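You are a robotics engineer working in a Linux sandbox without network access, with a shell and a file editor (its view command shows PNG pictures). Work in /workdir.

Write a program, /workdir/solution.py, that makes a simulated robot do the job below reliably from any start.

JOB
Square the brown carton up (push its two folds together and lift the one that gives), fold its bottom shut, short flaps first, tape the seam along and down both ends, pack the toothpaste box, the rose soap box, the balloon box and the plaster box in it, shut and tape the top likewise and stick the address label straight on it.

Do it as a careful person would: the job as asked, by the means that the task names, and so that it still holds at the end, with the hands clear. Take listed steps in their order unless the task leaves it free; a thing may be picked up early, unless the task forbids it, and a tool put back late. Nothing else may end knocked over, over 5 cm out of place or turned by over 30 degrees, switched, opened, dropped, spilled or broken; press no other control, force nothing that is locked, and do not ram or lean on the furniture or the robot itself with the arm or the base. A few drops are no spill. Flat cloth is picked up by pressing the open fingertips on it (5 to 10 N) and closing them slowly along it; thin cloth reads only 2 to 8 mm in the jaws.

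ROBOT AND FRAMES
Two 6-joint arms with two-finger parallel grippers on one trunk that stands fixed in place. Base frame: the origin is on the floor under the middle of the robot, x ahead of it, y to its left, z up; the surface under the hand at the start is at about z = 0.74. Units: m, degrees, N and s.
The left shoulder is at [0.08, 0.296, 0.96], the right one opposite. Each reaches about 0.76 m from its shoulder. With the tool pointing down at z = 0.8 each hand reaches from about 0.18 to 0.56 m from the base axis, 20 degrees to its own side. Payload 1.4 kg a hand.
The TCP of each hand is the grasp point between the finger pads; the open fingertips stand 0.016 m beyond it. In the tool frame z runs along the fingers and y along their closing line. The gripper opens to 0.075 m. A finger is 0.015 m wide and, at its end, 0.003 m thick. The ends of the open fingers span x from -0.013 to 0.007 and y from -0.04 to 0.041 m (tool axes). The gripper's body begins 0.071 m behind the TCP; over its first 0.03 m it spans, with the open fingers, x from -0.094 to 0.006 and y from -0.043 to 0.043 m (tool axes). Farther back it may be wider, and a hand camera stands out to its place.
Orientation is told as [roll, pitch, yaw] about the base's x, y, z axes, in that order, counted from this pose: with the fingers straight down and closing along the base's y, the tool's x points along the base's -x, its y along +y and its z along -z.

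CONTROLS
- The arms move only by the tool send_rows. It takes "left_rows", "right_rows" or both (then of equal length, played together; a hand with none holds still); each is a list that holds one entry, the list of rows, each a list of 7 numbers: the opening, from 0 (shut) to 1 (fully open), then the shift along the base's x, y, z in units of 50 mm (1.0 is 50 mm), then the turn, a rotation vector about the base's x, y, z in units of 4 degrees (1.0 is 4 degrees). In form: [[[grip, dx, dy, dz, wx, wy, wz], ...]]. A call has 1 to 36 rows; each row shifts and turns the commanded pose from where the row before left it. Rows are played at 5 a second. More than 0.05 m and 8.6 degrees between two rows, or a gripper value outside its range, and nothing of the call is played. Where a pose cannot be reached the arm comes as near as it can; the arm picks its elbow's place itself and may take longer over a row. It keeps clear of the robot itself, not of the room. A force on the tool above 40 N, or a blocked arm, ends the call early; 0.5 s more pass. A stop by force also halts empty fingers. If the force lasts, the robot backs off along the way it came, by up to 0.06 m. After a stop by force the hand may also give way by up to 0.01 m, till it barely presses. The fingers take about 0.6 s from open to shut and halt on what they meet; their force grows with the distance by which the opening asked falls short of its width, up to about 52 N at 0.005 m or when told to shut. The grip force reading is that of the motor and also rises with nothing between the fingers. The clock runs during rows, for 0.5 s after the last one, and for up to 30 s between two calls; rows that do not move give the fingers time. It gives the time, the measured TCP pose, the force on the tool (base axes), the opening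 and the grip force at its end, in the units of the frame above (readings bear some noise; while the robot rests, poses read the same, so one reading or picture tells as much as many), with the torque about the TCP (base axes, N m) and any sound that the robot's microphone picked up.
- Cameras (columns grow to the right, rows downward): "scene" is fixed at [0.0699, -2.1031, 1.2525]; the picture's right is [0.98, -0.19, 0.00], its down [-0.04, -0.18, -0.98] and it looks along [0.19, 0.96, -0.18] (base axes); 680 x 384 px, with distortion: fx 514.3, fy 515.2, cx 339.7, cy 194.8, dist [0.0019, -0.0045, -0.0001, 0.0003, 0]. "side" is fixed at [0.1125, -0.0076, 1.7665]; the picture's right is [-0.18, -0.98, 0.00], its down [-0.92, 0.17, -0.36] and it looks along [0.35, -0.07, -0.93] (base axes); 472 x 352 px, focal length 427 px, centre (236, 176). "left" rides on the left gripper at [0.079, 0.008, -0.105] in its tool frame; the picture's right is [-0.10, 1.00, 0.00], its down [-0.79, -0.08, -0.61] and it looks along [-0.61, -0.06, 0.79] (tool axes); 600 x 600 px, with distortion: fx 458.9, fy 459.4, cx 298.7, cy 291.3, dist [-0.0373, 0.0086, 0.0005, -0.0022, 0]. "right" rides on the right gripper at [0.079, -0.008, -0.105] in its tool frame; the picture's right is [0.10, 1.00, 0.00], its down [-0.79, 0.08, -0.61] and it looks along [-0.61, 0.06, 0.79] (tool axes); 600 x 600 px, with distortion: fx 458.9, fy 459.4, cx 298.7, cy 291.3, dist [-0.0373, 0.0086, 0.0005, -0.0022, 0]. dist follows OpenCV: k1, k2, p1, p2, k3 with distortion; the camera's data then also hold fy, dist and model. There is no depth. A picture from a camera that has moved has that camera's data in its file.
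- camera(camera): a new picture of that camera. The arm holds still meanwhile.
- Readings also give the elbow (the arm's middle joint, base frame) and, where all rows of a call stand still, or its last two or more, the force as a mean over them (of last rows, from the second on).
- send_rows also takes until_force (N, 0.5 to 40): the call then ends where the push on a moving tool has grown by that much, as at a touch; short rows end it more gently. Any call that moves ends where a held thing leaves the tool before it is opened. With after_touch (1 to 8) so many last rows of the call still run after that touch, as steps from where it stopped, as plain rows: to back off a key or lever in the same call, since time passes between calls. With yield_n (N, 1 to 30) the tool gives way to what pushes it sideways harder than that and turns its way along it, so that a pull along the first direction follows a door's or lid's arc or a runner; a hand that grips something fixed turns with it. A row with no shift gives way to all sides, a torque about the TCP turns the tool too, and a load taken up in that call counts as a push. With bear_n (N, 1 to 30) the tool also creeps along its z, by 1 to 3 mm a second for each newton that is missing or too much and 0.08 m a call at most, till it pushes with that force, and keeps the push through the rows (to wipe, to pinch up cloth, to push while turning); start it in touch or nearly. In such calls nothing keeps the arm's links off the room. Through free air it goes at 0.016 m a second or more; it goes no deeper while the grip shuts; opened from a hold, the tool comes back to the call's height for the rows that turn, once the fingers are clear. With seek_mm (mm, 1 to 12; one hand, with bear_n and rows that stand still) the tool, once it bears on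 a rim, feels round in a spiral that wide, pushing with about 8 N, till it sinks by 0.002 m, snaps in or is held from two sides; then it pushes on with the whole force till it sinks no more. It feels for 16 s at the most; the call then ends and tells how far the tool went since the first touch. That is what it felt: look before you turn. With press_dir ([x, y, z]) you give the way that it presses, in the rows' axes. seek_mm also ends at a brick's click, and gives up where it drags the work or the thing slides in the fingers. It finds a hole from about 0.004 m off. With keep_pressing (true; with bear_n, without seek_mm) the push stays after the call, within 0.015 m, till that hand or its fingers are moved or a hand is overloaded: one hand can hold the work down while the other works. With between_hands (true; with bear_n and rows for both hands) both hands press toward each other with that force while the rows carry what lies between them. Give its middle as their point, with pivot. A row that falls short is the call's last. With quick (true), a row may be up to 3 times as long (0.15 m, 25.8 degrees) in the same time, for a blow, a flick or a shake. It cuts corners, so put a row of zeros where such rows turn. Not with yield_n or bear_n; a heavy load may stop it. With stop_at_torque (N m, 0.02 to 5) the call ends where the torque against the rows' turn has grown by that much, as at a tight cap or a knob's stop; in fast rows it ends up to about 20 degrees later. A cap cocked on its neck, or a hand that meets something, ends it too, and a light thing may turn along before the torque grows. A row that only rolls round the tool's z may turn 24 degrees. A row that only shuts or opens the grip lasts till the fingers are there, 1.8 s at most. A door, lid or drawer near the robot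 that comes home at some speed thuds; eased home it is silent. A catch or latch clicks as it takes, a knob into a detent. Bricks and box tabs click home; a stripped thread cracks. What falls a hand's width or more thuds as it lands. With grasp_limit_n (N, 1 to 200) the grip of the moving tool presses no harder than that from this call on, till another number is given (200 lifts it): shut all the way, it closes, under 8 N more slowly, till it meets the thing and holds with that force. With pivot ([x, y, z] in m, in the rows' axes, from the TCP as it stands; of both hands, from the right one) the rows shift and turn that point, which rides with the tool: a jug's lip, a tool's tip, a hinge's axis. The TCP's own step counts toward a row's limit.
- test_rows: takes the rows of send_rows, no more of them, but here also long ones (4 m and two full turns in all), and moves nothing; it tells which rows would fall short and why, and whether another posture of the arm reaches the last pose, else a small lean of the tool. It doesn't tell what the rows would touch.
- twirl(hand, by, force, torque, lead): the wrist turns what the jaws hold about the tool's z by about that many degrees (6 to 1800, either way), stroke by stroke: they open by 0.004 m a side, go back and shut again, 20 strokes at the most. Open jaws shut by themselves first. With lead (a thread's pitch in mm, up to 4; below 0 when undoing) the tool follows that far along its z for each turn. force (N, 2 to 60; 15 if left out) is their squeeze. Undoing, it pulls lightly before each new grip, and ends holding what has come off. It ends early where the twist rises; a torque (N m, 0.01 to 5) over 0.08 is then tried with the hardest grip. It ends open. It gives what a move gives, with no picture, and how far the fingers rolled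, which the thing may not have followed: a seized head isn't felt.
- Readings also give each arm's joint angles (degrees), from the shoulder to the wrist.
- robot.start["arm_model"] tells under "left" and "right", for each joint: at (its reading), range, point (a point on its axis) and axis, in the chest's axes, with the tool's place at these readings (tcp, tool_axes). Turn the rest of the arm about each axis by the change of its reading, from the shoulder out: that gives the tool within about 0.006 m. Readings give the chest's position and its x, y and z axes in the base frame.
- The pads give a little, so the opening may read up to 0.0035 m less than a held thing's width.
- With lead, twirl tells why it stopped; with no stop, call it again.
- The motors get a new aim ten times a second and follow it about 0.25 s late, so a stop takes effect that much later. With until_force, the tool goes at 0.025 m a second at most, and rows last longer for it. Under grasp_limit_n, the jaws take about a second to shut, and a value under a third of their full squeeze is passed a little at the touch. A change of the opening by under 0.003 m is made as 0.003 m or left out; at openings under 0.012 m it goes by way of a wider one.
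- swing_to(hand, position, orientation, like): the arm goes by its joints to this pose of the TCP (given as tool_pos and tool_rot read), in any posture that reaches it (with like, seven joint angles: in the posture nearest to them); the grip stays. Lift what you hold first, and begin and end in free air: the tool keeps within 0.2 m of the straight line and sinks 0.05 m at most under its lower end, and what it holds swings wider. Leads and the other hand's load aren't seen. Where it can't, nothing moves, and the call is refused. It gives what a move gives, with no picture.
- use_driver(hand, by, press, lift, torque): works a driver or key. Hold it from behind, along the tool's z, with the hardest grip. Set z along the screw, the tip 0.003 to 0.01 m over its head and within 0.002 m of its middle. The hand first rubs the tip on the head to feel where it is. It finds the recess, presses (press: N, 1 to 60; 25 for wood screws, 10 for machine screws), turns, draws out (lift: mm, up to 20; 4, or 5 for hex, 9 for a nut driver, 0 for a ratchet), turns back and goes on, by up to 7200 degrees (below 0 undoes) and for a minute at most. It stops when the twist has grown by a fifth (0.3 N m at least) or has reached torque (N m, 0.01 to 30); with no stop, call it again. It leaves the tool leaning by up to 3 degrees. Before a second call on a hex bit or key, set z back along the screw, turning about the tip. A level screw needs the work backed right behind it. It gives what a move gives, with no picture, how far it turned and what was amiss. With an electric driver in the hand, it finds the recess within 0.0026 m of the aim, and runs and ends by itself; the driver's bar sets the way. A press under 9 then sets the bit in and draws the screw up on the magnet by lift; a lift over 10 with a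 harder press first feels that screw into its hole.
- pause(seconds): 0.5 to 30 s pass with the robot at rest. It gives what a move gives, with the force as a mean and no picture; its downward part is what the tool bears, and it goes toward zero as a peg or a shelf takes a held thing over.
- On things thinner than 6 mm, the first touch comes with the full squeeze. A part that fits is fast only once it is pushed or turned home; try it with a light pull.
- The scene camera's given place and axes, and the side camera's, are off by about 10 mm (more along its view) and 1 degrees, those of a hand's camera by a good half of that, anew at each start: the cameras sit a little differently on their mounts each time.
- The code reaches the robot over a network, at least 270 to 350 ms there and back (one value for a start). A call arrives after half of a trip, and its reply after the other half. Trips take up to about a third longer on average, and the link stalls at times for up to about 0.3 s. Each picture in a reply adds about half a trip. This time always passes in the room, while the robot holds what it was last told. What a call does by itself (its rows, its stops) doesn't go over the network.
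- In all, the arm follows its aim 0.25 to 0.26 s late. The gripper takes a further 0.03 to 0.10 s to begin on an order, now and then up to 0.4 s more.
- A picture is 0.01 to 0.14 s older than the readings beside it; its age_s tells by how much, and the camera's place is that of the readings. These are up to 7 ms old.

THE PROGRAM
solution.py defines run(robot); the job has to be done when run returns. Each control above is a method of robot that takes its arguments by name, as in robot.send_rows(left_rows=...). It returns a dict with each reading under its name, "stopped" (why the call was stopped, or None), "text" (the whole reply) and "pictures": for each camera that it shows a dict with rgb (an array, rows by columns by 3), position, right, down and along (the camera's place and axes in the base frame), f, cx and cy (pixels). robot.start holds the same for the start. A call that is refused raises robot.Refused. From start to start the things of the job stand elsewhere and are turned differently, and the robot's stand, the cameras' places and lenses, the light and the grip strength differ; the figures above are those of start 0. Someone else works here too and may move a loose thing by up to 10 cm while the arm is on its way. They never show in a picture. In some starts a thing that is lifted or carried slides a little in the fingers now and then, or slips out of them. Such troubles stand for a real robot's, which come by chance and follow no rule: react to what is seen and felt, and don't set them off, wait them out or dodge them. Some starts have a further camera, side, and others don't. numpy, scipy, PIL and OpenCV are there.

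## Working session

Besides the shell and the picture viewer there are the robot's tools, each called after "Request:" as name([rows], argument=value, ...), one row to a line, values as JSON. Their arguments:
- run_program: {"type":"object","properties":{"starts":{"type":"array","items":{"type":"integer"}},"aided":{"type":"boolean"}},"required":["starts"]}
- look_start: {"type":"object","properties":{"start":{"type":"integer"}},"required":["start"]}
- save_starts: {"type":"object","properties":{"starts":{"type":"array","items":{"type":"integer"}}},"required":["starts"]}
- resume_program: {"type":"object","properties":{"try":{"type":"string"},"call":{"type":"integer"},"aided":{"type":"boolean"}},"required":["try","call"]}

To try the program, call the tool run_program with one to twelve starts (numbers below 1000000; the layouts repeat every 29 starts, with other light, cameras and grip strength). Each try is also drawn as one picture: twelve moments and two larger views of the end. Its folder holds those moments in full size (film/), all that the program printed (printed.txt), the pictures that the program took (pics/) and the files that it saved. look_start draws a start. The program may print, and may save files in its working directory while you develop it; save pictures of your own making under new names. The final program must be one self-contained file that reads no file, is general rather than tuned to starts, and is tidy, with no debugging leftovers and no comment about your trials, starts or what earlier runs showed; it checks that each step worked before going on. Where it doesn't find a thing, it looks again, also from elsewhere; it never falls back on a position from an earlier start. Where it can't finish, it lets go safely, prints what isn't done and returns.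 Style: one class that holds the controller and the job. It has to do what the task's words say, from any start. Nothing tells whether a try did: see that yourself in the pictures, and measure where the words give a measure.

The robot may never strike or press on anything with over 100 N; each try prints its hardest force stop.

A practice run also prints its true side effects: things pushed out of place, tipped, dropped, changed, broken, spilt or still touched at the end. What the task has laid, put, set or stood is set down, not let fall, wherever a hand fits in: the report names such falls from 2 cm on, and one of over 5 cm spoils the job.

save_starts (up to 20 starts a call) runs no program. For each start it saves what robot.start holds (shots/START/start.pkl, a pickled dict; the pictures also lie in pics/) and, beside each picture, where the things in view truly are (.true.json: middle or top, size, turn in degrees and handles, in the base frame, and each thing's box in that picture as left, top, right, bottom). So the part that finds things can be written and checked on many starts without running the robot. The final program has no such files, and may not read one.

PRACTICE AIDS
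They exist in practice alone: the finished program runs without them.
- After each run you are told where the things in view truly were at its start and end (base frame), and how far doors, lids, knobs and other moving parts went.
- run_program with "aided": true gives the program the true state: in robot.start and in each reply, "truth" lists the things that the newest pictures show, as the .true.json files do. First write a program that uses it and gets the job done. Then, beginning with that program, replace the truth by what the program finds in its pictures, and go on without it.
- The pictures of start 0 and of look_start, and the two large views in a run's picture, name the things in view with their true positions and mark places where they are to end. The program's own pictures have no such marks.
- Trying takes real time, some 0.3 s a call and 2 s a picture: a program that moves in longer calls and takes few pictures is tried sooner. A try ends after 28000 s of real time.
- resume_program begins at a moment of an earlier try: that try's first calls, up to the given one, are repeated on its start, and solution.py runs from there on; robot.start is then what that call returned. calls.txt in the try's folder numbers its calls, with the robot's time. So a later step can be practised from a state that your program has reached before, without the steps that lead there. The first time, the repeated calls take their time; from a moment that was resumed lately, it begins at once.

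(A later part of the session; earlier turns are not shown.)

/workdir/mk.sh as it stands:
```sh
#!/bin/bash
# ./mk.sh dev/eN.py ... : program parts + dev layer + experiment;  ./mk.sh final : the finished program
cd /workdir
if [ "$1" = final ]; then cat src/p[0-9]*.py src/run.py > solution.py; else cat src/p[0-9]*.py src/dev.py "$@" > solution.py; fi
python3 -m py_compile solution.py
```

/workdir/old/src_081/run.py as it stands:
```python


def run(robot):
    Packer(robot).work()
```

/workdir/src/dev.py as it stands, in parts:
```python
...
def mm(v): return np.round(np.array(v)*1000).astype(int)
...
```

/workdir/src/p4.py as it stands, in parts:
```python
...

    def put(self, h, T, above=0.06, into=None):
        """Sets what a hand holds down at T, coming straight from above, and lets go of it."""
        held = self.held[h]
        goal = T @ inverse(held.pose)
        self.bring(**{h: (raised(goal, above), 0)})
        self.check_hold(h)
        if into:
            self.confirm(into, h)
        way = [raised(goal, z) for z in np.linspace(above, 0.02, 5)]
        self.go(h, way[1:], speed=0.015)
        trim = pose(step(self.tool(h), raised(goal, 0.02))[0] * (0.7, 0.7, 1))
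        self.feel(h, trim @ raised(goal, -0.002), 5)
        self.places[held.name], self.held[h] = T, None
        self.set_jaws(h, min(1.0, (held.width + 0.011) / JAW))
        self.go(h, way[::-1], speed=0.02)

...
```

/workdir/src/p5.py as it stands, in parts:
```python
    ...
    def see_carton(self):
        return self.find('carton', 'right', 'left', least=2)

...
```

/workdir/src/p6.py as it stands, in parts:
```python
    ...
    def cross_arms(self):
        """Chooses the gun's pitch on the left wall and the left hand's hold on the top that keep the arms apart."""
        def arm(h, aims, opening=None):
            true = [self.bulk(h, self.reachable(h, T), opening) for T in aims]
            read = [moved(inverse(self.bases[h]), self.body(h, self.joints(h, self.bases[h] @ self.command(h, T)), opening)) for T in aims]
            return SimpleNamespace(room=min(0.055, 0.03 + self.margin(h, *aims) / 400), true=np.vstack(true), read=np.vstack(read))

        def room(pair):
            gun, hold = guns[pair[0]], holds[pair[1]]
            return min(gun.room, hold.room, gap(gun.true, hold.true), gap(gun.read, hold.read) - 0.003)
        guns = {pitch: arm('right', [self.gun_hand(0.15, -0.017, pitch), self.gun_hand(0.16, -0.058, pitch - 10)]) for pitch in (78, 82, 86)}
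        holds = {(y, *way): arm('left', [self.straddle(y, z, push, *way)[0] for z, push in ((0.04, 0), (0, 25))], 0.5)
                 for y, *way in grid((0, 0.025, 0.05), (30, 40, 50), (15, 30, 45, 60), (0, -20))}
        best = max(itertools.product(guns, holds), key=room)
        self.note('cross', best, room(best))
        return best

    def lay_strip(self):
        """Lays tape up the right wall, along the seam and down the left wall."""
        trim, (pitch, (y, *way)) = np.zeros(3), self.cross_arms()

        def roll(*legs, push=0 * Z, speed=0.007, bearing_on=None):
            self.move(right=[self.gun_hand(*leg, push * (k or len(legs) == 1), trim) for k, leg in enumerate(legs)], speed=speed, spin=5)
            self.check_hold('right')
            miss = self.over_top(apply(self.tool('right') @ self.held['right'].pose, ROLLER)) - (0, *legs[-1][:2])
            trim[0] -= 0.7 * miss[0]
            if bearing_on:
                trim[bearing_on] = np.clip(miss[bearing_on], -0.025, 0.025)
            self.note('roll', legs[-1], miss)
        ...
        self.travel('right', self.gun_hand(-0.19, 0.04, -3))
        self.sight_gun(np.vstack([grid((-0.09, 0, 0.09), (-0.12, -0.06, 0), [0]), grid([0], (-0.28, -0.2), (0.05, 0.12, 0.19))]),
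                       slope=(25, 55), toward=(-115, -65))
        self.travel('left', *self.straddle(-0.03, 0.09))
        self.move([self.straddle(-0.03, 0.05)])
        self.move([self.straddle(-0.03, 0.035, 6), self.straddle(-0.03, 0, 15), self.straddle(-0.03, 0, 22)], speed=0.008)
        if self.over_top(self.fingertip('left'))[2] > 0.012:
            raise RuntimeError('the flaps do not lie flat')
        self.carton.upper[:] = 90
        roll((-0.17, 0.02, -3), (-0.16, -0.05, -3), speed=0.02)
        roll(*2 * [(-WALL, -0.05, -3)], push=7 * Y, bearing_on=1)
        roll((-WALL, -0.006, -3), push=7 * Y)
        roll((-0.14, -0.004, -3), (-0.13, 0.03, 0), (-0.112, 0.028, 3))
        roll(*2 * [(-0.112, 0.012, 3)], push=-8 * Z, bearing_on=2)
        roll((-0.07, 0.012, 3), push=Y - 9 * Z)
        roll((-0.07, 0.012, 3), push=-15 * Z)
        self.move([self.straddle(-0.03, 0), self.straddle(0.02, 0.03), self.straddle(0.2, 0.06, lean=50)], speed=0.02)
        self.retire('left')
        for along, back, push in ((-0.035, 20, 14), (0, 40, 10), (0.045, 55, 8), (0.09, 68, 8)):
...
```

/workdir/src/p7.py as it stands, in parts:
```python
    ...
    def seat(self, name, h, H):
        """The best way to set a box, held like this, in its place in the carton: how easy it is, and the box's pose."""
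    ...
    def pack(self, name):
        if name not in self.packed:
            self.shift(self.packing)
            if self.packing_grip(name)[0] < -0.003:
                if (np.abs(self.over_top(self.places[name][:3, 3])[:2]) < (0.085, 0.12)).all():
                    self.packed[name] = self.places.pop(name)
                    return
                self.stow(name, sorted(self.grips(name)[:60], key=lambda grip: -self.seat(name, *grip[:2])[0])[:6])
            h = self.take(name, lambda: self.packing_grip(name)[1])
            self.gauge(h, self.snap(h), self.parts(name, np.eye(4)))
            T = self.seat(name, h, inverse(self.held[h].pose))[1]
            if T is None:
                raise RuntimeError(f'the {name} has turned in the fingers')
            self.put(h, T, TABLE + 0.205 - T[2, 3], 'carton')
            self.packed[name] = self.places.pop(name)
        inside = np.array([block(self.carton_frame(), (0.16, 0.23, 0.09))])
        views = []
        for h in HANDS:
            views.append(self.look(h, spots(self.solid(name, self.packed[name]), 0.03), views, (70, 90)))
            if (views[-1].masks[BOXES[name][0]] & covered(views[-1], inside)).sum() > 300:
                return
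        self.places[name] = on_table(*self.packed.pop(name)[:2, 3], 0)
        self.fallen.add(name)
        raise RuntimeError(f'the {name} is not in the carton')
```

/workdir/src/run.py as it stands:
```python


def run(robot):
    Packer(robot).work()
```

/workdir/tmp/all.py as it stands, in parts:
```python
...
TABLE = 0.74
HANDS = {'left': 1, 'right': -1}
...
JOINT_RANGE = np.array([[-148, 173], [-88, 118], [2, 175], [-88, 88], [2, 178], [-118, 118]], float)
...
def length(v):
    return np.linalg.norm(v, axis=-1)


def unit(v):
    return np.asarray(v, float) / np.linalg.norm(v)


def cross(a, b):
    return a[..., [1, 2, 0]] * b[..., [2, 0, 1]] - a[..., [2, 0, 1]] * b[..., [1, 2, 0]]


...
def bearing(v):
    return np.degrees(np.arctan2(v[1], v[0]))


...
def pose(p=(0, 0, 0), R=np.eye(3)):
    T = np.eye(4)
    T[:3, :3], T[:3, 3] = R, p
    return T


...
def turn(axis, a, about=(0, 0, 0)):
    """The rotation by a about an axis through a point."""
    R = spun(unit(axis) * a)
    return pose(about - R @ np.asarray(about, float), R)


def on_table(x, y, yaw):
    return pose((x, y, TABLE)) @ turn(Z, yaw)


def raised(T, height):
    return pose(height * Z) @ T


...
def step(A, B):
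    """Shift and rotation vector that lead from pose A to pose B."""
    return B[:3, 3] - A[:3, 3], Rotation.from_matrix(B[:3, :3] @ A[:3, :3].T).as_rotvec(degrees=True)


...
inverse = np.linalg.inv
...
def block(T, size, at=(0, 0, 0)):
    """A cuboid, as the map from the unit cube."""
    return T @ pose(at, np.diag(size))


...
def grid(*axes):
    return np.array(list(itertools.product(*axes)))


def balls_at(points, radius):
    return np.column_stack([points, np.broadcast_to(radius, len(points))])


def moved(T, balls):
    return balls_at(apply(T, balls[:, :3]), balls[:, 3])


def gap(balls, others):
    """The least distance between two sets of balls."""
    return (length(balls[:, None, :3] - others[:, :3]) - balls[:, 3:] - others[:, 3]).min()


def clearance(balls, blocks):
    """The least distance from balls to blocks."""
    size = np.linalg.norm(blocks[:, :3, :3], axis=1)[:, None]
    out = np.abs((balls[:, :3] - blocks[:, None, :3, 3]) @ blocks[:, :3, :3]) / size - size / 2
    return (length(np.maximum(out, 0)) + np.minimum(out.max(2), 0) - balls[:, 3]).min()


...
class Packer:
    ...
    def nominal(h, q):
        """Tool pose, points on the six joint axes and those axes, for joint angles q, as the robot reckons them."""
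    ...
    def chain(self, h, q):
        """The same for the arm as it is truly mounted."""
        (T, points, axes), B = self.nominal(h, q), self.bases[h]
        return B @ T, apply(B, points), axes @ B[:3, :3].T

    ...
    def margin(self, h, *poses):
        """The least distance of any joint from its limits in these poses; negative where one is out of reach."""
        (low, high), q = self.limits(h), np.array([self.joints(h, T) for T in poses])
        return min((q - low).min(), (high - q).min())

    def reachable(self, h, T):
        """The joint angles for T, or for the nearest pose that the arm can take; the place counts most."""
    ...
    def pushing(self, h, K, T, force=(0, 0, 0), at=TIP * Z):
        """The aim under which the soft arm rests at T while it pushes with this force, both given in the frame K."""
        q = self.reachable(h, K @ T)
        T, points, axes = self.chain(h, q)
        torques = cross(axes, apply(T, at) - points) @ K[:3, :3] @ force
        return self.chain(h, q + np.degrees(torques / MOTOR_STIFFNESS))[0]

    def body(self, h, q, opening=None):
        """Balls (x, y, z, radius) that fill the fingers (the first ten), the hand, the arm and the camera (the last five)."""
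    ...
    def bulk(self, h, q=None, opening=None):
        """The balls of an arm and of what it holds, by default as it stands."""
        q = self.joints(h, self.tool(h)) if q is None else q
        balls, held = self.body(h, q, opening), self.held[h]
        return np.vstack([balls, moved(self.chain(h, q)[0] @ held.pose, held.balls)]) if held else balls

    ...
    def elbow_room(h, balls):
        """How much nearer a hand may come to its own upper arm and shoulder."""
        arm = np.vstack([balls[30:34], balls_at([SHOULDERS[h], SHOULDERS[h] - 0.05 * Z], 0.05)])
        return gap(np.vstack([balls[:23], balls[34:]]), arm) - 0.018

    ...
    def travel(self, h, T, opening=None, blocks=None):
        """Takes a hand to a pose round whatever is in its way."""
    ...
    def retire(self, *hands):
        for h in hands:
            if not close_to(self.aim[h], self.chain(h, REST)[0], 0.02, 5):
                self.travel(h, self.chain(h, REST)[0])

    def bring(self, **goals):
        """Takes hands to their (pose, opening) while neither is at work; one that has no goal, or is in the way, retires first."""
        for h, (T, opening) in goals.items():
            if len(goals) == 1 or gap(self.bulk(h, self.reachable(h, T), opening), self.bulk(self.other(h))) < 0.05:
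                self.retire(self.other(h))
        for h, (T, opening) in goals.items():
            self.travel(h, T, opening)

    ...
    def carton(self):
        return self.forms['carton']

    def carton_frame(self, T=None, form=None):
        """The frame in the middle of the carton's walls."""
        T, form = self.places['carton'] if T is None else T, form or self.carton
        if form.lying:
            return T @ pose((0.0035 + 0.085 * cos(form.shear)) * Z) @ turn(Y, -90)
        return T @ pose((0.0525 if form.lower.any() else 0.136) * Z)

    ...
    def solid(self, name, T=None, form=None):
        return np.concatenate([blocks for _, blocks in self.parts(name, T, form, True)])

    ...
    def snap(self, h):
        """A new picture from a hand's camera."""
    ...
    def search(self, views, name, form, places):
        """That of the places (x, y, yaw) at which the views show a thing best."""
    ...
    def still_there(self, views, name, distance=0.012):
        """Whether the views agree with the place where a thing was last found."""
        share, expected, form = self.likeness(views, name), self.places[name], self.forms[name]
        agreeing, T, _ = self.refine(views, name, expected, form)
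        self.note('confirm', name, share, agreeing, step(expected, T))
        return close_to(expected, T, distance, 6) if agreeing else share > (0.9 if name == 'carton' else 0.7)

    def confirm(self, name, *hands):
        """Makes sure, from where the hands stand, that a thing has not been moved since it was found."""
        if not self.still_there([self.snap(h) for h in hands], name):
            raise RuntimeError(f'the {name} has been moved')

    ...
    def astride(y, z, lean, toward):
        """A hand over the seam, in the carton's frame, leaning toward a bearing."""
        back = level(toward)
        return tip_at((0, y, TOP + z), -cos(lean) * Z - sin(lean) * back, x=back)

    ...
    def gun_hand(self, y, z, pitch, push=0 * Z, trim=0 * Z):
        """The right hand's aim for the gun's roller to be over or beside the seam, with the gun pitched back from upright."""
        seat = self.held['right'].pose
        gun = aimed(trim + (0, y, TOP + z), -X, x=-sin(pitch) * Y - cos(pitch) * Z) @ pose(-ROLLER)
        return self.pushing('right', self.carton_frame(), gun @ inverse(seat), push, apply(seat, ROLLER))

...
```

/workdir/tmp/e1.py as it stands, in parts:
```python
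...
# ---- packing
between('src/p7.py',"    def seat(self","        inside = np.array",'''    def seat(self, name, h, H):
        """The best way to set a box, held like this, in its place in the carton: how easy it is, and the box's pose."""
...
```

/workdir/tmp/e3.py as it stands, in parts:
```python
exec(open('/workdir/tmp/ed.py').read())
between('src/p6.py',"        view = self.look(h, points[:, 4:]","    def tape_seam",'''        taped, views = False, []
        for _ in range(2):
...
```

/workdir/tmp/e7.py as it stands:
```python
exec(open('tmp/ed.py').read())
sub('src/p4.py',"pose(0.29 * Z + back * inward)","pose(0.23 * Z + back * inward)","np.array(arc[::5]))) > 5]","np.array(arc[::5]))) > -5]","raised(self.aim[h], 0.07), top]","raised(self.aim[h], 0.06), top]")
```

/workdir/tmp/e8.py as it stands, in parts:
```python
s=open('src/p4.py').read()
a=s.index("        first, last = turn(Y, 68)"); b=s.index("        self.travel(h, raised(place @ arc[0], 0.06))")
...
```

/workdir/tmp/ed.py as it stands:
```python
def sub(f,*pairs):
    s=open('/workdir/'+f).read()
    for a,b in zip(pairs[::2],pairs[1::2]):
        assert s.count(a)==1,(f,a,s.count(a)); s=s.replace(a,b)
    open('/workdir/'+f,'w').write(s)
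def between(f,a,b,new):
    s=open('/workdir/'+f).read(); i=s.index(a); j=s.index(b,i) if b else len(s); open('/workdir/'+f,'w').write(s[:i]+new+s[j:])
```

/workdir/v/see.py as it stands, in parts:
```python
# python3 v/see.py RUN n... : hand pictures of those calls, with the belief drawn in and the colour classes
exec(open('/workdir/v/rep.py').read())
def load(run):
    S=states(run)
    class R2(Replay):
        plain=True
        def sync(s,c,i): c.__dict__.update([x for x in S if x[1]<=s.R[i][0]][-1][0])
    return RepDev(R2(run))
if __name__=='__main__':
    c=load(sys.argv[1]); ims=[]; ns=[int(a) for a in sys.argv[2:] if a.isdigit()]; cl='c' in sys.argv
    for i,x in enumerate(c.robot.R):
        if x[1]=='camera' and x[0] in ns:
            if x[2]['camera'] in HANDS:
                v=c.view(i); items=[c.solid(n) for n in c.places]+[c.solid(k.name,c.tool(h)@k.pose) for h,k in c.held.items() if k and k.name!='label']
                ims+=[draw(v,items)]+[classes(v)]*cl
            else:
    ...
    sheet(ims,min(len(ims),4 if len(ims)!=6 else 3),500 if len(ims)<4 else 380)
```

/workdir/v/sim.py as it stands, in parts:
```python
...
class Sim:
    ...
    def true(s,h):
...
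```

```bash
cd /workdir && cat > dev/g2.py <<'E'
def run(robot):
    s=Packer(robot); rng=np.random.default_rng(1); out=[]
    s.places={}; s.furniture+=[block(pose((.5,0,.76)),(.5,1.2,.16))]
    s.retire(*HANDS)
    R0=np.array([70,62,57,-28,150,-88.]); L0=np.array([52,22,62,38,113,21.])
    s.travel('right',s.chain('right',R0)[0],.3); s.travel('left',s.chain('left',L0)[0],.5)
    G=lambda l,r: gap(s.body('left',l,.5),s.body('right',r,.3))
    ok=lambda h,q: (q>JOINT_RANGE[:,0]+4).all() and (q<JOINT_RANGE[:,1]-4).all() and q[2]>30 and s.elbow_room(h,b:=s.body(h,q))>.02 and clearance(b,np.array(s.furniture[:2]))>-1
    now={h:s.sent[h] for h in HANDS}
    while len(out)<420:
        r=R0+rng.normal(0,[6,6,8,8,8,8]); l=L0+rng.normal(0,[8,10,10,15,15,25]); l2=l+rng.normal(0,[10,10,12,15,20,25])
        if not(ok('right',r) and ok('left',l) and ok('left',l2) and min(G(L0+(l-L0)*k,R0+(r-R0)*k) for k in (.3,.6,1))>.06 and -.02<G(l2,r)<.0): continue
        Q={'left':np.vstack([np.linspace(L0,l,4)[1:],np.linspace(l,l2,34)[1:]]),'right':np.vstack([np.linspace(R0,r,4)[1:],np.tile(r,(33,1))])}
        rows={}
        for h in HANDS:
            P=[now[h]]+[s.nominal(h,q)[0] for q in Q[h]]
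            rows[h+'_rows']=[[[.5 if h=='left' else .3,*map(float,step(A,B)[0]/.05),*map(float,step(A,B)[1]/4)] for A,B in zip(P,P[1:])]]
        try: t=robot.test_rows(**rows)['text']
        except robot.Refused as e: t='REF '+str(e)
        out.append((Q,t))
    pickle.dump(out,open('tests.pkl','wb')); print(out[0][1][:500])
E
./mk.sh dev/g2.py
```

```text
(no output)
```

Request:
run_program(starts=[3], aided=true)

```text
start 3: the program ran to its end; ended at 257 s after 424 calls; force stops 0; side effects: none; picture: runs/088_start3/film.png
truly, at the start (base frame, m): toothpaste box middle [0.31, 0.191, 0.756], turned 104.0 degrees; brown carton inside top [0.405, -0.005, 0.828], turned -90.0 degrees; rose soap box middle [0.419, 0.245, 0.755], turned 168.0 degrees; balloon box middle [0.351, 0.367, 0.758], turned 138.0 degrees; plaster box middle [0.335, -0.37, 0.753], turned -93.0 degrees; address label middle [0.535, 0.24, 0.815], turned -90.0 degrees; blue tape gun middle [0.484, -0.441, 0.769], turned 10.0 degrees; brown carton right bottom flap middle [0.36, -0.21, 0.745], turned to -0.0 degrees (shut 90.0, open 0.0); brown carton back bottom flap middle [0.356, -0.175, 0.752], turned to 0.0 degrees (shut 90.0, open 0.0); brown carton right wall middle [0.45, -0.21, 0.745], turned to 2.0 degrees (shut 90.0, open 0.0); brown carton back wall middle [0.45, -0.175, 0.752], turned to 178.0 degrees (shut 90.0, open 0.0); brown carton right top flap middle [0.54, -0.21, 0.745], turned to -0.0 degrees (shut 90.0, open 0.0); brown carton back top flap middle [0.544, -0.175, 0.752], turned to 0.0 degrees (shut 90.0, open 0.0)
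truly, at the end (base frame, m): toothpaste box middle [0.31, 0.191, 0.756], turned 104.0 degrees; brown carton inside top [0.405, -0.005, 0.828], turned -90.0 degrees; rose soap box middle [0.419, 0.245, 0.755], turned 168.0 degrees; balloon box middle [0.351, 0.367, 0.758], turned 138.0 degrees; plaster box middle [0.335, -0.37, 0.753], turned -93.0 degrees; address label middle [0.535, 0.24, 0.815], turned -90.0 degrees; label feeder middle [0.561, 0.24, 0.777], turned -90.0 degrees; brown carton left wall middle [0.45, 0.03, 0.749], turned to 2.0 degrees (shut 90.0, open 0.0); brown carton left bottom flap middle [0.36, 0.03, 0.749], turned to 0.0 degrees (shut 90.0, open 0.0); brown carton left top flap middle [0.54, 0.03, 0.749], turned to 0.0 degrees (shut 90.0, open 0.0); brown carton front bottom flap middle [0.356, -0.005, 0.742], turned to 0.0 degrees (shut 90.0, open 0.0); brown carton front top flap middle [0.544, -0.005, 0.742], turned to 0.0 degrees (shut 90.0, open 0.0); brown carton back wall middle [0.45, -0.175, 0.752], turned to 178.0 degrees (shut 90.0, open 0.0); brown carton back bottom flap middle [0.356, -0.175, 0.752], turned to 0.0 degrees (shut 90.0, open 0.0); brown carton right wall middle [0.45, -0.21, 0.745], turned to 2.0 degrees (shut 90.0, open 0.0); brown carton back top flap middle [0.544, -0.175, 0.752], turned to 0.0 degrees (shut 90.0, open 0.0)
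truly, parts that move: brown carton right bottom flap turns from 90 (shut) to 0 (open) degrees: -0 at the start, -0 to -0 on the way, -0 at the end; brown carton back bottom flap turns from 90 (shut) to 0 (open) degrees: 0 at the start, 0 to 0 on the way, 0 at the end; brown carton right wall turns from 90 (shut) to 0 (open) degrees: 2 at the start, 2 to 2 on the way, 2 at the end; brown carton back wall turns from 90 (shut) to 0 (open) degrees: 178 at the start, 178 to 178 on the way, 178 at the end; brown carton right top flap turns from 90 (shut) to 0 (open) degrees: -0 at the start, -0 to -0 on the way, -0 at the end; brown carton back top flap turns from 90 (shut) to 0 (open) degrees: 0 at the start, 0 to 0 on the way, 0 at the end; brown carton left wall turns from 90 (shut) to 0 (open) degrees: 2 at the start, 2 to 2 on the way, 2 at the end; brown carton left bottom flap turns from 90 (shut) to 0 (open) degrees: 0 at the start, 0 to 0 on the way, 0 at the end
left hand would fall short: row 29, 30, 31, 32, 33, 34, 35, 36 (row 29: the arm would meet the other arm; short by 0.006 m and 0.0 degrees; no clear posture reaches the last pose from here)
```

```bash
cd /workdir && cat > tmp/t3.py <<'E'
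exec(open('/workdir/v/nb.py').read())
import re,pickle
s=Packer(FakeRobot); D=pickle.load(open('runs/088_start3/tests.pkl','rb')); S=[]
def cls(i): return 'fing' if i<10 else 'palm' if i<19 else 'mot' if i<22 else ('wr','fore_end','elbow')[i-22] if i<25 else 'fore' if i<30 else 'upper' if i<34 else 'cam'
from collections import defaultdict
by=defaultdict(list); other=0
for Q,t in D:
    m=re.search(r'\(row (\d+): the arm would meet the other arm',t)
    if not m: other+=1; continue
    k=int(m.group(1))-1
    if k<4: other+=1; continue
    l,r=(Q['left'][k]+Q['left'][k-1])/2,Q['right'][k]; L,R=s.body('left',l,.5),s.body('right',r,.3)
    G=length(L[:,None,:3]-R[:,:3])-L[:,3:]-R[:,3]; i,j=np.unravel_index(G.argmin(),G.shape); by[cls(i),cls(j)].append(G.min()*1000); S.append((l,r))
print(other,len(S))
for k,v in sorted(by.items()): print(k,len(v),np.percentile(v,[0,25,50,75,100]).round())
pickle.dump(S,open('tmp/bound.pkl','wb'))
E
python3 tmp/t3.py
```

```text
71 349
('cam', 'cam') 9 [-19.  -2.  -2.   5.  40.]
('cam', 'elbow') 73 [-6. 15. 19. 23. 37.]
('cam', 'fore') 120 [-10.  10.  23.  31.  44.]
('cam', 'fore_end') 3 [-1.  1.  2.  4.  5.]
('cam', 'upper') 11 [-11.  -6.  -2.  -1.  30.]
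('elbow', 'fore') 20 [ 1.  8. 14. 28. 38.]
('elbow', 'fore_end') 2 [20. 21. 22. 23. 24.]
('elbow', 'wr') 9 [ 2.  6. 11. 15. 23.]
('fing', 'cam') 1 [-6. -6. -6. -6. -6.]
('fing', 'fing') 1 [20. 20. 20. 20. 20.]
('fing', 'fore') 1 [6. 6. 6. 6. 6.]
('fore', 'cam') 1 [13. 13. 13. 13. 13.]
('fore', 'elbow') 2 [19. 19. 20. 21. 21.]
('fore', 'fore') 65 [ 4. 32. 39. 43. 48.]
('fore', 'wr') 3 [ 5.  8. 12. 18. 25.]
('fore_end', 'cam') 2 [4. 5. 6. 7. 8.]
('fore_end', 'elbow') 1 [24. 24. 24. 24. 24.]
('fore_end', 'fore') 8 [33. 34. 39. 43. 47.]
('mot', 'cam') 3 [-11.  -7.  -3.   3.   9.]
('mot', 'elbow') 2 [14. 16. 18. 20. 21.]
('mot', 'fore') 2 [28. 29. 30. 31. 32.]
('palm', 'cam') 1 [-1. -1. -1. -1. -1.]
('palm', 'elbow') 2 [30. 31. 32. 33. 33.]
('palm', 'fore') 1 [31. 31. 31. 31. 31.]
('upper', 'fore_end') 2 [10. 10. 11. 11. 11.]
('upper', 'wr') 4 [ 7.  7.  8. 12. 16.]
```

```bash
cd /workdir && cat > tmp/t4.py <<'E'
exec(open('/workdir/v/nb.py').read())
import pickle
s=Packer(FakeRobot); S=pickle.load(open('tmp/bound.pkl','rb'))
def parts(h,q):
    T,(_,sh,el,fo,wr,_),ax=s.chain(h,q); return T,sh,el,fo,wr,ax,cross(unit(fo-el),ax[1])
PP=[(parts('left',l),parts('right',r)) for l,r in S]
def model(P,x,h):
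    T,sh,el,fo,wr,ax,n=P
    return np.vstack([balls_at(np.linspace(sh,el,6),x[0]),balls_at(np.linspace(el+x[1]*n+x[11]*unit(fo-el),fo+x[2]*n,12),x[3]),balls_at([el],x[4]),balls_at([wr+x[12]*HANDS[h]*ax[4],(fo+wr)/2],x[5]),
      moved(T,balls_at([[-.044,0,z] for z in (-.08,-.11,-.14,-.17)],x[6])),moved(T,balls_at([[x[7],0,x[8]]],x[9])),moved(T,balls_at([[-.01,0,-.02]],x[10]))])
def res(x): return np.array([gap(model(a,x,'left'),model(b,x,'right')) for a,b in PP])
for x0 in ([.05,.0,0,.05,.05,.045,.05,.087,-.118,.025,.03,0,.06],[.045,.05,0,.05,.05,.045,.045,.07,-.11,.03,.03,0,.0]):
    x0=np.array(x0); f=least_squares(lambda x:np.r_[res(x),(x-x0)*.05],x0,loss='soft_l1',f_scale=.002,diff_step=None,x_scale=.01); print(np.round(f.x*1000),np.percentile(res(f.x)*1000,[0,2,10,50,90,98,100]).round())
E
python3 tmp/t4.py
```

```text
[  23.   69.  -24.   40.   56.   37.   50.   94. -139.   18.   30.   54.   69.] [-28. -24. -13.  -0.   8.  15.  31.]
[  53.   67.  -23.   41.   50.   50.   52.   93. -140.   19.   20.   53.   41.] [-41. -29. -14.  -0.   8.  13.  31.]
```

```bash
cd /workdir && cat > tmp/t5.py <<'E'
exec(open('/workdir/v/see.py').read().split("if __name__")[0])
from scipy.optimize import differential_evolution as de
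c=load('087_start10'); i=[i for i,x in enumerate(c.robot.R) if x[0]==230][0]; c.robot.sync(c,i); c.reading=c.robot.R[i][3]
print(mm(c.places['carton'][:2,3]),bearing(c.places['carton'][:,0]))
def arm(h,aims,op=None):
    return c.margin(h,*aims),np.vstack([c.bulk(h,c.reachable(h,T),op) for T in aims])
def f(x,show=0):
    cx,cy,yaw,pitch,hx,y,lean,swing,roll=x; c.places['carton']=on_table(cx,cy,yaw); K=c.carton_frame()
    gs=[c.gun_hand(0.15,-0.017,pitch),c.gun_hand(0.16,-0.058,pitch-10)]
    hs=[c.pushing('left',K,pose(hx*X)@c.astride(y,z,lean,90+swing)@turn(Z,roll),-p*Z) for z,p in((.04,0),(0,25))]
    m1,m2=c.margin('right',*gs),c.margin('left',*hs)
    if min(m1,m2)<2: return -min(m1,m2)/1000
    (m1,R),(m2,L)=arm('right',gs),arm('left',hs,.5); g=gap(L,R); top=(L[10:,2]-L[10:,3]).min()-.93
    ch=clearance(np.vstack([L[:23],R[:23]]),np.array(c.furniture[:2])); er=min(c.elbow_room('left',L[:39]),c.elbow_room('left',L[39:]))
    if show: print(np.round(x*[1e3,1e3,1,1,1e3,1e3,1,1,1]),'gap',mm(g),'m',int(m1),int(m2),mm([top,ch,er]))
    return -min(g,.04+m1/400,.04+m2/400,top+.05,ch+.05,er+.06)
for B in ([(.46,.4601),(-.12,-.1199),(5,5.01),(76,88),(0,1e-4),(-.05,.05),(25,55),(15,90),(-60,60)],[(.46,.4601),(-.12,-.1199),(5,5.01),(76,88),(-.03,.03),(-.05,.05),(25,55),(15,90),(-90,90)],[(.45,.52),(-.2,-.05),(-5,20),(76,88),(0,1e-4),(-.05,.05),(25,55),(15,90),(-60,60)]):
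    r=de(f,B,popsize=8,maxiter=40,seed=1,polish=False,tol=0); f(r.x,1)
E
timeout 560 python3 tmp/t5.py
```

```text
[ 455 -116] 7.120631335556186
[ 460. -120.    5.   86.    0.   50.   25.   40.   -0.] gap 21 m 23 2 [-29  81 129]
[ 460. -120.    5.   83.  -29.   50.   25.   87.  -16.] gap 25 m 23 3 [-26  90 202]
[465. -72.  10.  87.   0.  41.  25.  49. -11.] gap 22 m 2 23 [-28  60 149]
```

```bash
cd /workdir && sed -i 's/top=(L\[10:,2\]-L\[10:,3\]).min()-.93/top=(L[10:39,2]-L[10:39,3]).min()-.97+.015/' tmp/t5.py && timeout 560 python3 tmp/t5.py
```

```text
[ 455 -116] 7.120631335556186
[ 460. -120.    5.   88.    0.    1.   55.   62.   33.] gap 57 m 21 52 [  7  78 215]
[ 460. -120.    5.   88.  -28.    4.   52.   57.   24.] gap 59 m 21 55 [  8  78 204]
[461. -95.   5.  81.   0. -24.  55.  55.  29.] gap 61 m 7 55 [  8  92 216]
```

```bash
cd /workdir && cat > tmp/e9.py <<'E'
exec(open('tmp/ed.py').read())
sub('src/p6.py',"""            return SimpleNamespace(room=min(0.055, 0.03 + self.margin(h, *aims) / 400), true=np.vstack(true), read=np.vstack(read))
""","""            room = min(0.055, 0.03 + self.margin(h, *aims) / 400)
            if h == 'left':
                room = min(room, 0.045 + clearance(true[0][10:] - (0, 0, 0.04, 0), self.solid('carton')))
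            return SimpleNamespace(room=room, true=np.vstack(true), read=np.vstack(read))
""","for y, *way in grid((0, 0.025, 0.05), (30, 40, 50), (15, 30, 45, 60), (0, -20))}","for y, *way in grid((0, 0.025), (30, 40, 48, 55), (30, 45, 60), (0, -20, 15, 30))}",
"trim, (pitch, (y, *way)) = np.zeros(3), self.cross_arms()\n","trim = np.zeros(3)\n",
"        self.carton.upper[:] = 90\n","        self.carton.upper[:] = 90\n        pitch, (y, *way) = self.cross_arms()\n")
sub('src/p4.py',"def put(self, h, T, above=0.06, into=None):","def put(self, h, T, above=0.06):","""        if into:
            self.confirm(into, h)
""","")
sub('src/p7.py',"""            T = self.seat(name, h, inverse(self.held[h].pose))[1]
            if T is None:
                raise RuntimeError(f'the {name} has turned in the fingers')
            self.put(h, T, TABLE + 0.205 - T[2, 3], 'carton')
""","""            for looked_again in (False, True):
                T = self.seat(name, h, inverse(self.held[h].pose))[1]
                if T is None:
                    raise RuntimeError(f'the {name} cannot be set into the carton as it is held')
                above = TABLE + 0.205 - T[2, 3]
                self.bring(**{h: (raised(T @ inverse(self.held[h].pose), above), 0)})
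                if looked_again or self.still_there([self.snap(h)], 'carton'):
                    break
                self.retire(h)
                self.see_carton()
            self.put(h, T, above)
""")
E
python3 tmp/e9.py; grep -n "def see_carton" -A6 src/p5.py; sed -n '/== 12/,/== 13/p' runs/087_start8/log.txt | grep -v "carton \[\|form \|tape gun \[" | head -34 | cut -c1-170
```

```text
4:    def see_carton(self):
5-        return self.find('carton', 'right', 'left', least=2)
6-
7-    def drag(self, goal, grips, press, opening):
8-        """Slides the carton to a place with both hands pressing on it; grips(h) are a hand's possible poses on it."""
9-        start, blocks = self.places['carton'], self.obstacles('carton')
10-        way = [blend(start, goal, k) for k in (0, 0.5, 1)]
== 12 tape the top #444 t1053
   #453 confirm tape gun 0.99 17.0 [-2  0] -0.8
   #457 cross 86 [ 0. 30. 45.  0.] 54
   #460 gauge [-7 -2  7] [-5.8 -0.6 -1. ] sd [1.3 2.2 1. ] [0.5 0.5 1.3] 170
   #464 roll [-160  -50] miss [ 4 -2  4] [ 0 -1 -3] true [   4 -154  -47] C?
   #466 roll [-136  -50] miss [2 2 5] [ 2 -7 -3] rip true [   4 -131  -47] C?
   #468 roll [-136   -6] miss [-2  2  1] [ 0 -7 -6] rip true [  -3 -130   -7] C?
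   #470 roll [-112   28] miss [2 2 5] [ 0  0 -4] true [   4 -101   32] C?
   #472 roll [-112   12] miss [-5 -2 -3] [-2 -1  5] rip true [  -1 -107   11] C[ 4 -2]3.0
   #474 roll [-70  12] miss [ 0 -1 -3] [-1 -1  4] rip true [  4 -66  11] C[ 4 -2]3.0
   #476 roll [-70  12] miss [-2 -3 -6] [-1 -1 12] true [  6 -67  11] C[ 4 -2]3.0
   #480 roll [-35  12] miss [4 0 0] [ 0 -2 10] rip, rip true [  5 -32  11] C[ 4 -2]0.5
   #482 roll [ 0 12] miss [1 1 3] [ 1 -2  6] rip, rip true [-2 -2 12] C[ 4 -2]3.0
   #484 roll [45 12] miss [2 1 4] [-1 -3  4] rip, rip true [-4 42 11] C[ 4 -2]3.0
   #486 roll [90 12] miss [1 3 3] [-1 -3  3] rip true [-6 86 13] C[ 4 -2]3.0
   #488 roll [145  12] miss [  0  16 -27] [-2 -2 -3] rip true [-10 158 -21] C[ 4 -2]2.3
   #490 roll [150 -12] miss [-2  0  2] [ 0 -3 -2] true [-12 143 -15] C[ 4 -2]2.3
   #495 gauge [9 1 1] [-0.   0.1  0.2] sd [1.7 2.7 5. ] [1.5 2.  1.3] 9
   #497 gauge [ 7 -1  0] [ 0.3 -3.9 -1.1] sd [1.7 2.9 2.1] [1.5 1.3 1.1] 24
   #500 roll [148 -17] miss [ 1 -1  1] [-2 -3 -3] true [-21 148 -25] C[ 3 -3]1.9
   #502 roll [142 -17] miss [-1 -1 -1] [ 1  3 -6] true [-24 143 -30] C[ 3 -3]1.9
   #504 roll [136 -17] miss [-4 -4 -2] [-1  2 -4] true [-26 137 -30] C[ 3 -3]1.9
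   #506 roll [136 -36] miss [-1 -5  4] [-2  7 -4] true [-21 138 -42] C[ 3 -3]1.9
   #508 roll [136 -60] miss [-2 -7  1] [-2  1 -2] true [-24 137 -69] C[ 3 -3]1.9
   #510 roll [160 -50] miss [ 5 -1 -1] [ 0  2 -5] true [-17 162 -62] C[ 3 -3]1.9
   #514 roll [190 100] miss [ 0  0 -3] [ 2  5 -4] snap true [-25 200  92] C[ 3 -3]1.9
   #529 tape left [ 85  88  95 102 109 114   3   6 127]
   #531 tape left [ 79  76  57  23  42  59   7   8 124]
   #534 confirm tape gun 1.00 16.928496398891966 [-1  0] -0.2
   #538 cross 86 [ 0. 30. 45.  0.] 53
   #541 gauge [-4 -2  5] [-0.5 -0.3  0.1] sd [0.9 2.1 1.4] [1.4 0.6 1.2] 63
   #545 roll [-160  -50] miss [ 5 -1  3] [ 1  0 -4] true [  12 -156  -48] C[3 3]2.2
   #547 roll [-136  -50] miss [2 1 4] [-2 -6 -2] rip true [   4 -137  -48] C[3 3]2.2
   #549 roll [-136   -6] miss [-4  2 -1] [ 0 -6 -6] rip true [   4 -134   -7] C[3 3]2.2
```

```bash
cd /workdir && python3 - <<'E'
import glob,re
for f in sorted(glob.glob('runs/08[27]_start*/log.txt')):
    o=[];g=None;pre=None
    for l in open(f):
        if ' gauge ' in l: g=l.split()[-1]; gx=re.search(r'gauge \[(.*?)\] \[(.*?)\]',l); gx=' '.join(gx.group(1).split())
        m=re.search(r'roll \[ ?(\S+)\s+(\S+)\].*true \[\s*(\S+)',l)
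        if m and m.group(1)=='150': pre=m.group(3)
        if m and m.group(1)=='136' and m.group(2)=='-36': o.append(f'n{g} ({gx}) {pre}->{m.group(3)}{"r" if "rip" in l else "X"}')
    print(f[5:16],' | '.join(o))
E
python3 v/see.py 087_start8 459 494 496 2>&1 | tail -1; grep -n "camera" runs/087_start8/calls.txt | awk '{print $1}' | cut -d: -f2 | awk '$1>455&&$1<500' | tr '\n' ' '
```

```text
082_start1/ 
082_start10 
082_start11 n36 (1 0 -5) 2->5r | n73 (1 0 5) -13->-17r
082_start3/ n44 (10 0 0) -2->-7X | n25 (20 -1 2) 12->4r | n58 (8 0 -1) -12->-13r
082_start4/ n30 (1 0 3) -12->4X | n46 (-3 1 0) -3->18X | n32 (3 -1 8) -10->6X | n27 (8 -1 3) -10->-22X
082_start7/ 
082_start8/ 
082_start9/ n101 (10 1 3) 8->-3r | n32 (8 0 1) -6->10r | n59 (5 1 1) -9->-13r
087_start1/ n48 (6 2 -3) 0->5r | n35 (6 1 0) -17->5r
087_start10 n45 (9 0 -4) -7->1r
087_start12 n40 (5 1 -2) 3->-10r | n30 (10 0 -5) -16->9r
087_start13 n43 (2 0 0) 3->2r | n45 (5 1 -1) -16->-5r
087_start14 n45 (-2 0 1) 7->-4r | n32 (6 0 -2) -8->8r
087_start4/ n35 (7 1 -5) 1->12r | n49 (11 1 -4) -19->4r
087_start7/ n55 (8 0 0) -7->-2r
087_start8/ n47 (5 0 -3) 1->-3r | n24 (7 -1 0) -12->-21X | n28 (3 -1 -10) -13->6r
IndexError: list index out of range
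460 465 467 469 471 473 475 477 481 483 485 487 489 491 493 495 497 
```

```bash
cd /workdir && python3 v/see.py 087_start8 460 495 497 2>&1 | tail -1
```

```text
(no output)
```

View /workdir/tmp/m.png

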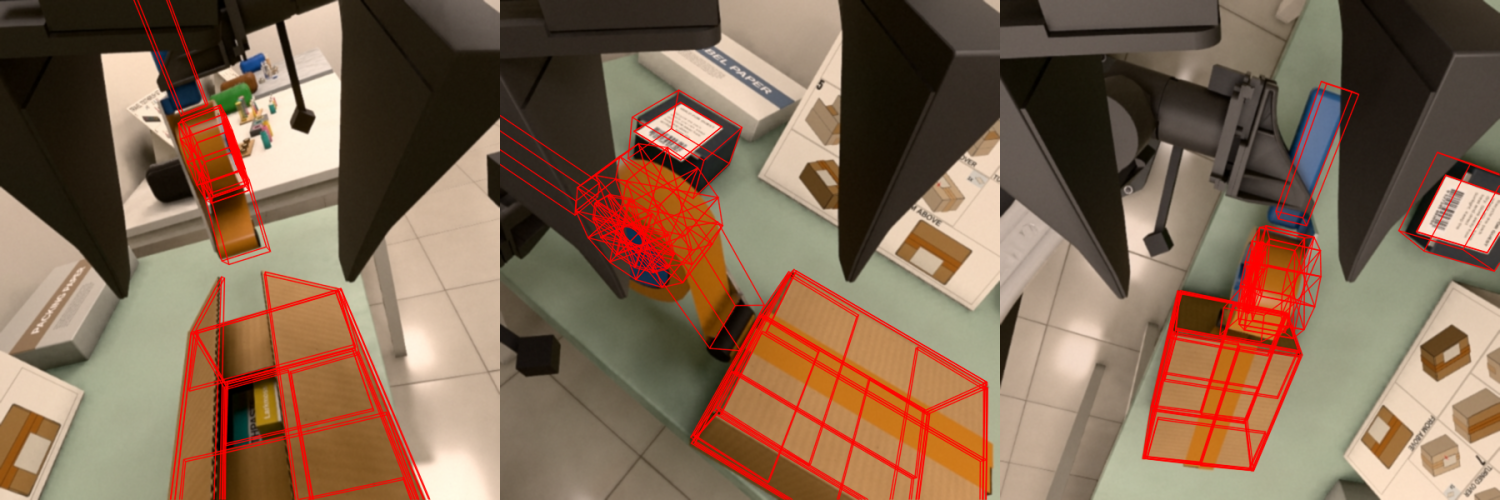

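```bash
cd /workdir && cat src/p1.py | sed -n 1,150p
```

```text
# -------------------------------------------------------------------- pictures

CUBE_EDGES = [np.roll([[a, b, -0.5], [a, b, 0.5]], k, 1) for k in range(3) for a in (-0.5, 0.5) for b in (-0.5, 0.5)]
RAYS = grid(*2 * [np.linspace(-0.63, 0.63, 70)], [1])


def chroma(rgb):
    logs = np.log(rgb + 4)
    return logs[..., ::2] - logs[..., 1:2]


def develop(picture):
    """A picture with a mask for each colour; the green table sets its white balance."""
    rgb = cv2.GaussianBlur(np.asarray(picture['rgb'], np.float32), (0, 0), 0.7)
    c, light = chroma(cv2.GaussianBlur(rgb, (0, 0), 0.8)), rgb.max(-1)
    table = c[(np.abs(c.sum(-1) + 0.26) < 0.13) & (np.abs(c[..., 0] - c[..., 1]) < 0.16) & (light > 90)]
    c -= (np.median(table[::7], 0) if len(table) > 8000 else (-0.1, -0.12)) + np.array([0.12, 0.08])
    hue, strength = np.degrees(np.arctan2(c[..., 1], c[..., 0])), length(c)
    masks = {name: (np.abs(wrap(hue - mid)) < spread) & (low < strength) & (strength < high)
             & (light > (150 if name == 'white' else 55)) for name, (mid, spread, low, high) in COLOURS.items()}
    shade = (np.abs(hue + 72) < 8) & (strength > 0.5) & (55 < light) & (light < 110)
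    masks.update(brown=masks['brown'] | shade, yellow=masks['yellow'] & ~shade)
    masks['green'] &= cv2.dilate(np.uint8(masks['teal']), np.ones((9, 9))) == 0
    masks['dark'] = (light < 55) | (light < 95) & (strength < 0.45) & ~(masks['green'] & (light > 70))
    axes = Rotation.from_matrix(np.column_stack([picture[k] for k in ('right', 'down', 'along')])).as_matrix()
    return SimpleNamespace(rgb=rgb, masks=masks, camera=pose(picture['position'], axes),
                           f=np.array([picture['f'], picture.get('fy', picture['f'])]),
                           centre=np.array([picture['cx'], picture['cy']]), dist=picture.get('dist', np.zeros(5)))


def project(view, points):
    """Pixels of points given in the camera's frame; outside the picture for points that it cannot show."""
    xy = points[..., :2] / np.maximum(points[..., 2:], 1e-3)
    x, y = xy[..., :1], xy[..., 1:]
    r2, (k1, k2, p1, p2, k3) = x * x + y * y, view.dist
    bent = xy * (1 + r2 * (k1 + r2 * (k2 + r2 * k3)) + 2 * (p1 * y + p2 * x)) + r2 * (p2, p1)
    return np.where(r2 < 1.2, bent * view.f + view.centre, -99).astype(np.float32)


def sample(image, pixels, outside=0):
    """The image at a table of pixels."""
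    return cv2.remap(image.astype(np.float32, copy=False), pixels, None, cv2.INTER_LINEAR, borderValue=(outside,) * 3)


def unclear(view, colour):
    """Where a picture does not tell whether a thing of this colour ends: on the dark robot and on the thing's other parts."""
    masks, others = view.masks, {'brown': 'dark', 'orange': 'blue', 'white': 'robot'}
    return masks['robot' if colour in ('white', 'black') else 'dark'] | masks[others.get(colour, 'white')]


def evidence(view, colour, points):
    """For a table of points in the base frame: 1 where the picture shows the colour, -1 where it shows the bare table."""
    return sample(1.0 * view.masks[colour] - view.masks['green'], project(view, apply(inverse(view.camera), points)))


def covered(view, blocks):
    """The part of a picture that these blocks take up, generously."""
    cover = np.zeros(view.rgb.shape[:2], np.uint8)
    for B in inverse(view.camera) @ blocks:
        pixels = project(view, spots([B], 0.02))
        pixels = pixels[(pixels != -99).all(1)].astype(np.int32)
        if len(pixels):
            cv2.fillConvexPoly(cover, cv2.convexHull(pixels), 1)
    return cv2.dilate(cover, np.ones((9, 9))) > 0


def without(view, blocks):
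    """A view in which these blocks count as dark, so that their colours are not taken for another thing's."""
    cover = covered(view, blocks)
    masks = {name: mask | cover if name == 'dark' else mask & ~cover for name, mask in view.masks.items()}
    return changed(view, masks=masks)


def hidden(rays, blocks, reach=np.inf):
    """Which rays from the origin meet a block within `reach` times their length."""
    into = inverse(blocks)
    along = np.einsum('kij,nj->nki', into[:, :3, :3], rays) + 1e-12
    ends = (np.array([-0.5, 0.5])[:, None, None, None] - into[:, :3, 3]) / along
    return (np.maximum(ends.min(0).max(-1), 0) < np.minimum(ends.max(0).min(-1), reach)).any(1)


def placed(blocks, index, places):
    return np.einsum('nij,nj->ni', blocks[index, :3, :3], places) + blocks[index, :3, 3]


def edges(view, blocks, colour, radius):
    """Matches the outline of blocks (in the camera's frame) with the border of a colour, within `radius` pixels.

    Returns for each match the block, the place on it, and the normal of the plane of sight that it should lie in.
    """
    outline = []
    for i, (B, eye) in enumerate(zip(blocks, inverse(blocks)[:, :3, 3])):
        for ends in CUBE_EDGES:
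            if (ends.sum(0) * eye > 0.5).sum() == 1:
                a, b = apply(B, ends)
                normal, n = unit(cross(a, b)), int(length(b - a) / 0.006 + 0.4)
                normal *= -np.sign(normal @ B[:3, 3])
                outline += [(i, *(ends[0] + (k + 0.5) / n * (ends[1] - ends[0])), *normal) for k in range(n)]
    outline = np.reshape(outline, (-1, 7))
    rays = placed(blocks, outline[:, 0].astype(int), outline[:, 1:4])
    rays /= length(rays)[:, None]
    keep = (project(view, rays) > 0).all(1) & ~hidden(rays + 2 * outline[:, 4:] / view.f[0], blocks)
    index, places, out, rays = outline[keep, 0].astype(int), outline[keep, 1:4], outline[keep, 4:], rays[keep]
    if not keep.any():
        return index, places, out
    steps = np.arange(-radius - 4, radius + 5)
    pixels = project(view, rays[:, None] + steps[:, None] * out[:, None] / view.f[0])
    own, other = sample(view.masks[colour], pixels), 1 - sample(view.masks[colour] | unclear(view, colour), pixels, 1)
    border = np.min([own[:, :-8], own[:, 1:-7], other[:, 7:-1], other[:, 8:]], 0) > 0.7
    first, rows = np.argmin(np.where(border, np.abs(steps[4:-4]), 1e3), 1), np.arange(len(index))[:, None]
    middle = np.clip(first + own[rows, first[:, None] + np.arange(9)].sum(1).astype(int), 3, len(steps) - 4)
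    across = sample(view.rgb, pixels)[rows, middle[:, None] + np.arange(-3, 4)]
    across -= across[:, -1:]
    share = np.einsum('nkc,nc->nk', across, across[:, 0]) / (length(across[:, :1]) ** 2 + 1e-6)
    offset, keep = steps[middle] - 3.5 + np.clip(share, 0, 1).sum(1), border.any(1)
    return index[keep], places[keep], (out - offset[:, None] / view.f[0] * rays)[keep]


def fit(views, model, spread, radii, start=()):
    """Fits model(x), which gives the cameras' poses and a list of (colour, blocks), to the colour borders in the views.

    x is expected within `spread` of zero; `start` is a guess at its first entries. Returns x, its uncertainty and the
    number of matches that agree with it.
    """
    spread = np.asarray(spread, float)
    x, nudges = np.r_[start, np.zeros(len(spread) - len(start))] / spread, 1e-3 * np.eye(len(spread))

    def misses(x):
        cameras, parts = model(x * spread)
        cameras, rows = inverse(cameras), [np.zeros(0)]
        for i, j, (index, places, normals) in matches:
            points = apply(cameras[i], placed(parts[j][1], index, places))
            rows.append(views[i].f[0] * (points * normals).sum(1) / length(points))
        return np.concatenate(rows)

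    for radius in radii:
        cameras, parts = model(x * spread)
        matches = [(i, j, edges(view, inverse(cameras[i]) @ blocks, colour, radius))
                   for i, view in enumerate(views) for j, (colour, blocks) in enumerate(parts)]
        matches = [match for match in matches if len(match[2][0])]
        miss, change, scale = misses(x), np.zeros(len(x)), radius / 4
        slopes = np.column_stack([(misses(x + nudge) - miss) / 1e-3 for nudge in nudges])
        for _ in range(8):
            weights = 1 / (scale ** 2 + (miss + slopes @ change) ** 2) / 9
            doubt = inverse(slopes.T * weights @ slopes + np.eye(len(x)))
            change = -doubt @ (slopes.T * weights @ miss + x)
        x += change
    return x * spread, np.sqrt(np.diag(doubt)) * spread, (np.abs(miss + slopes @ change) < 1.5).sum()
```

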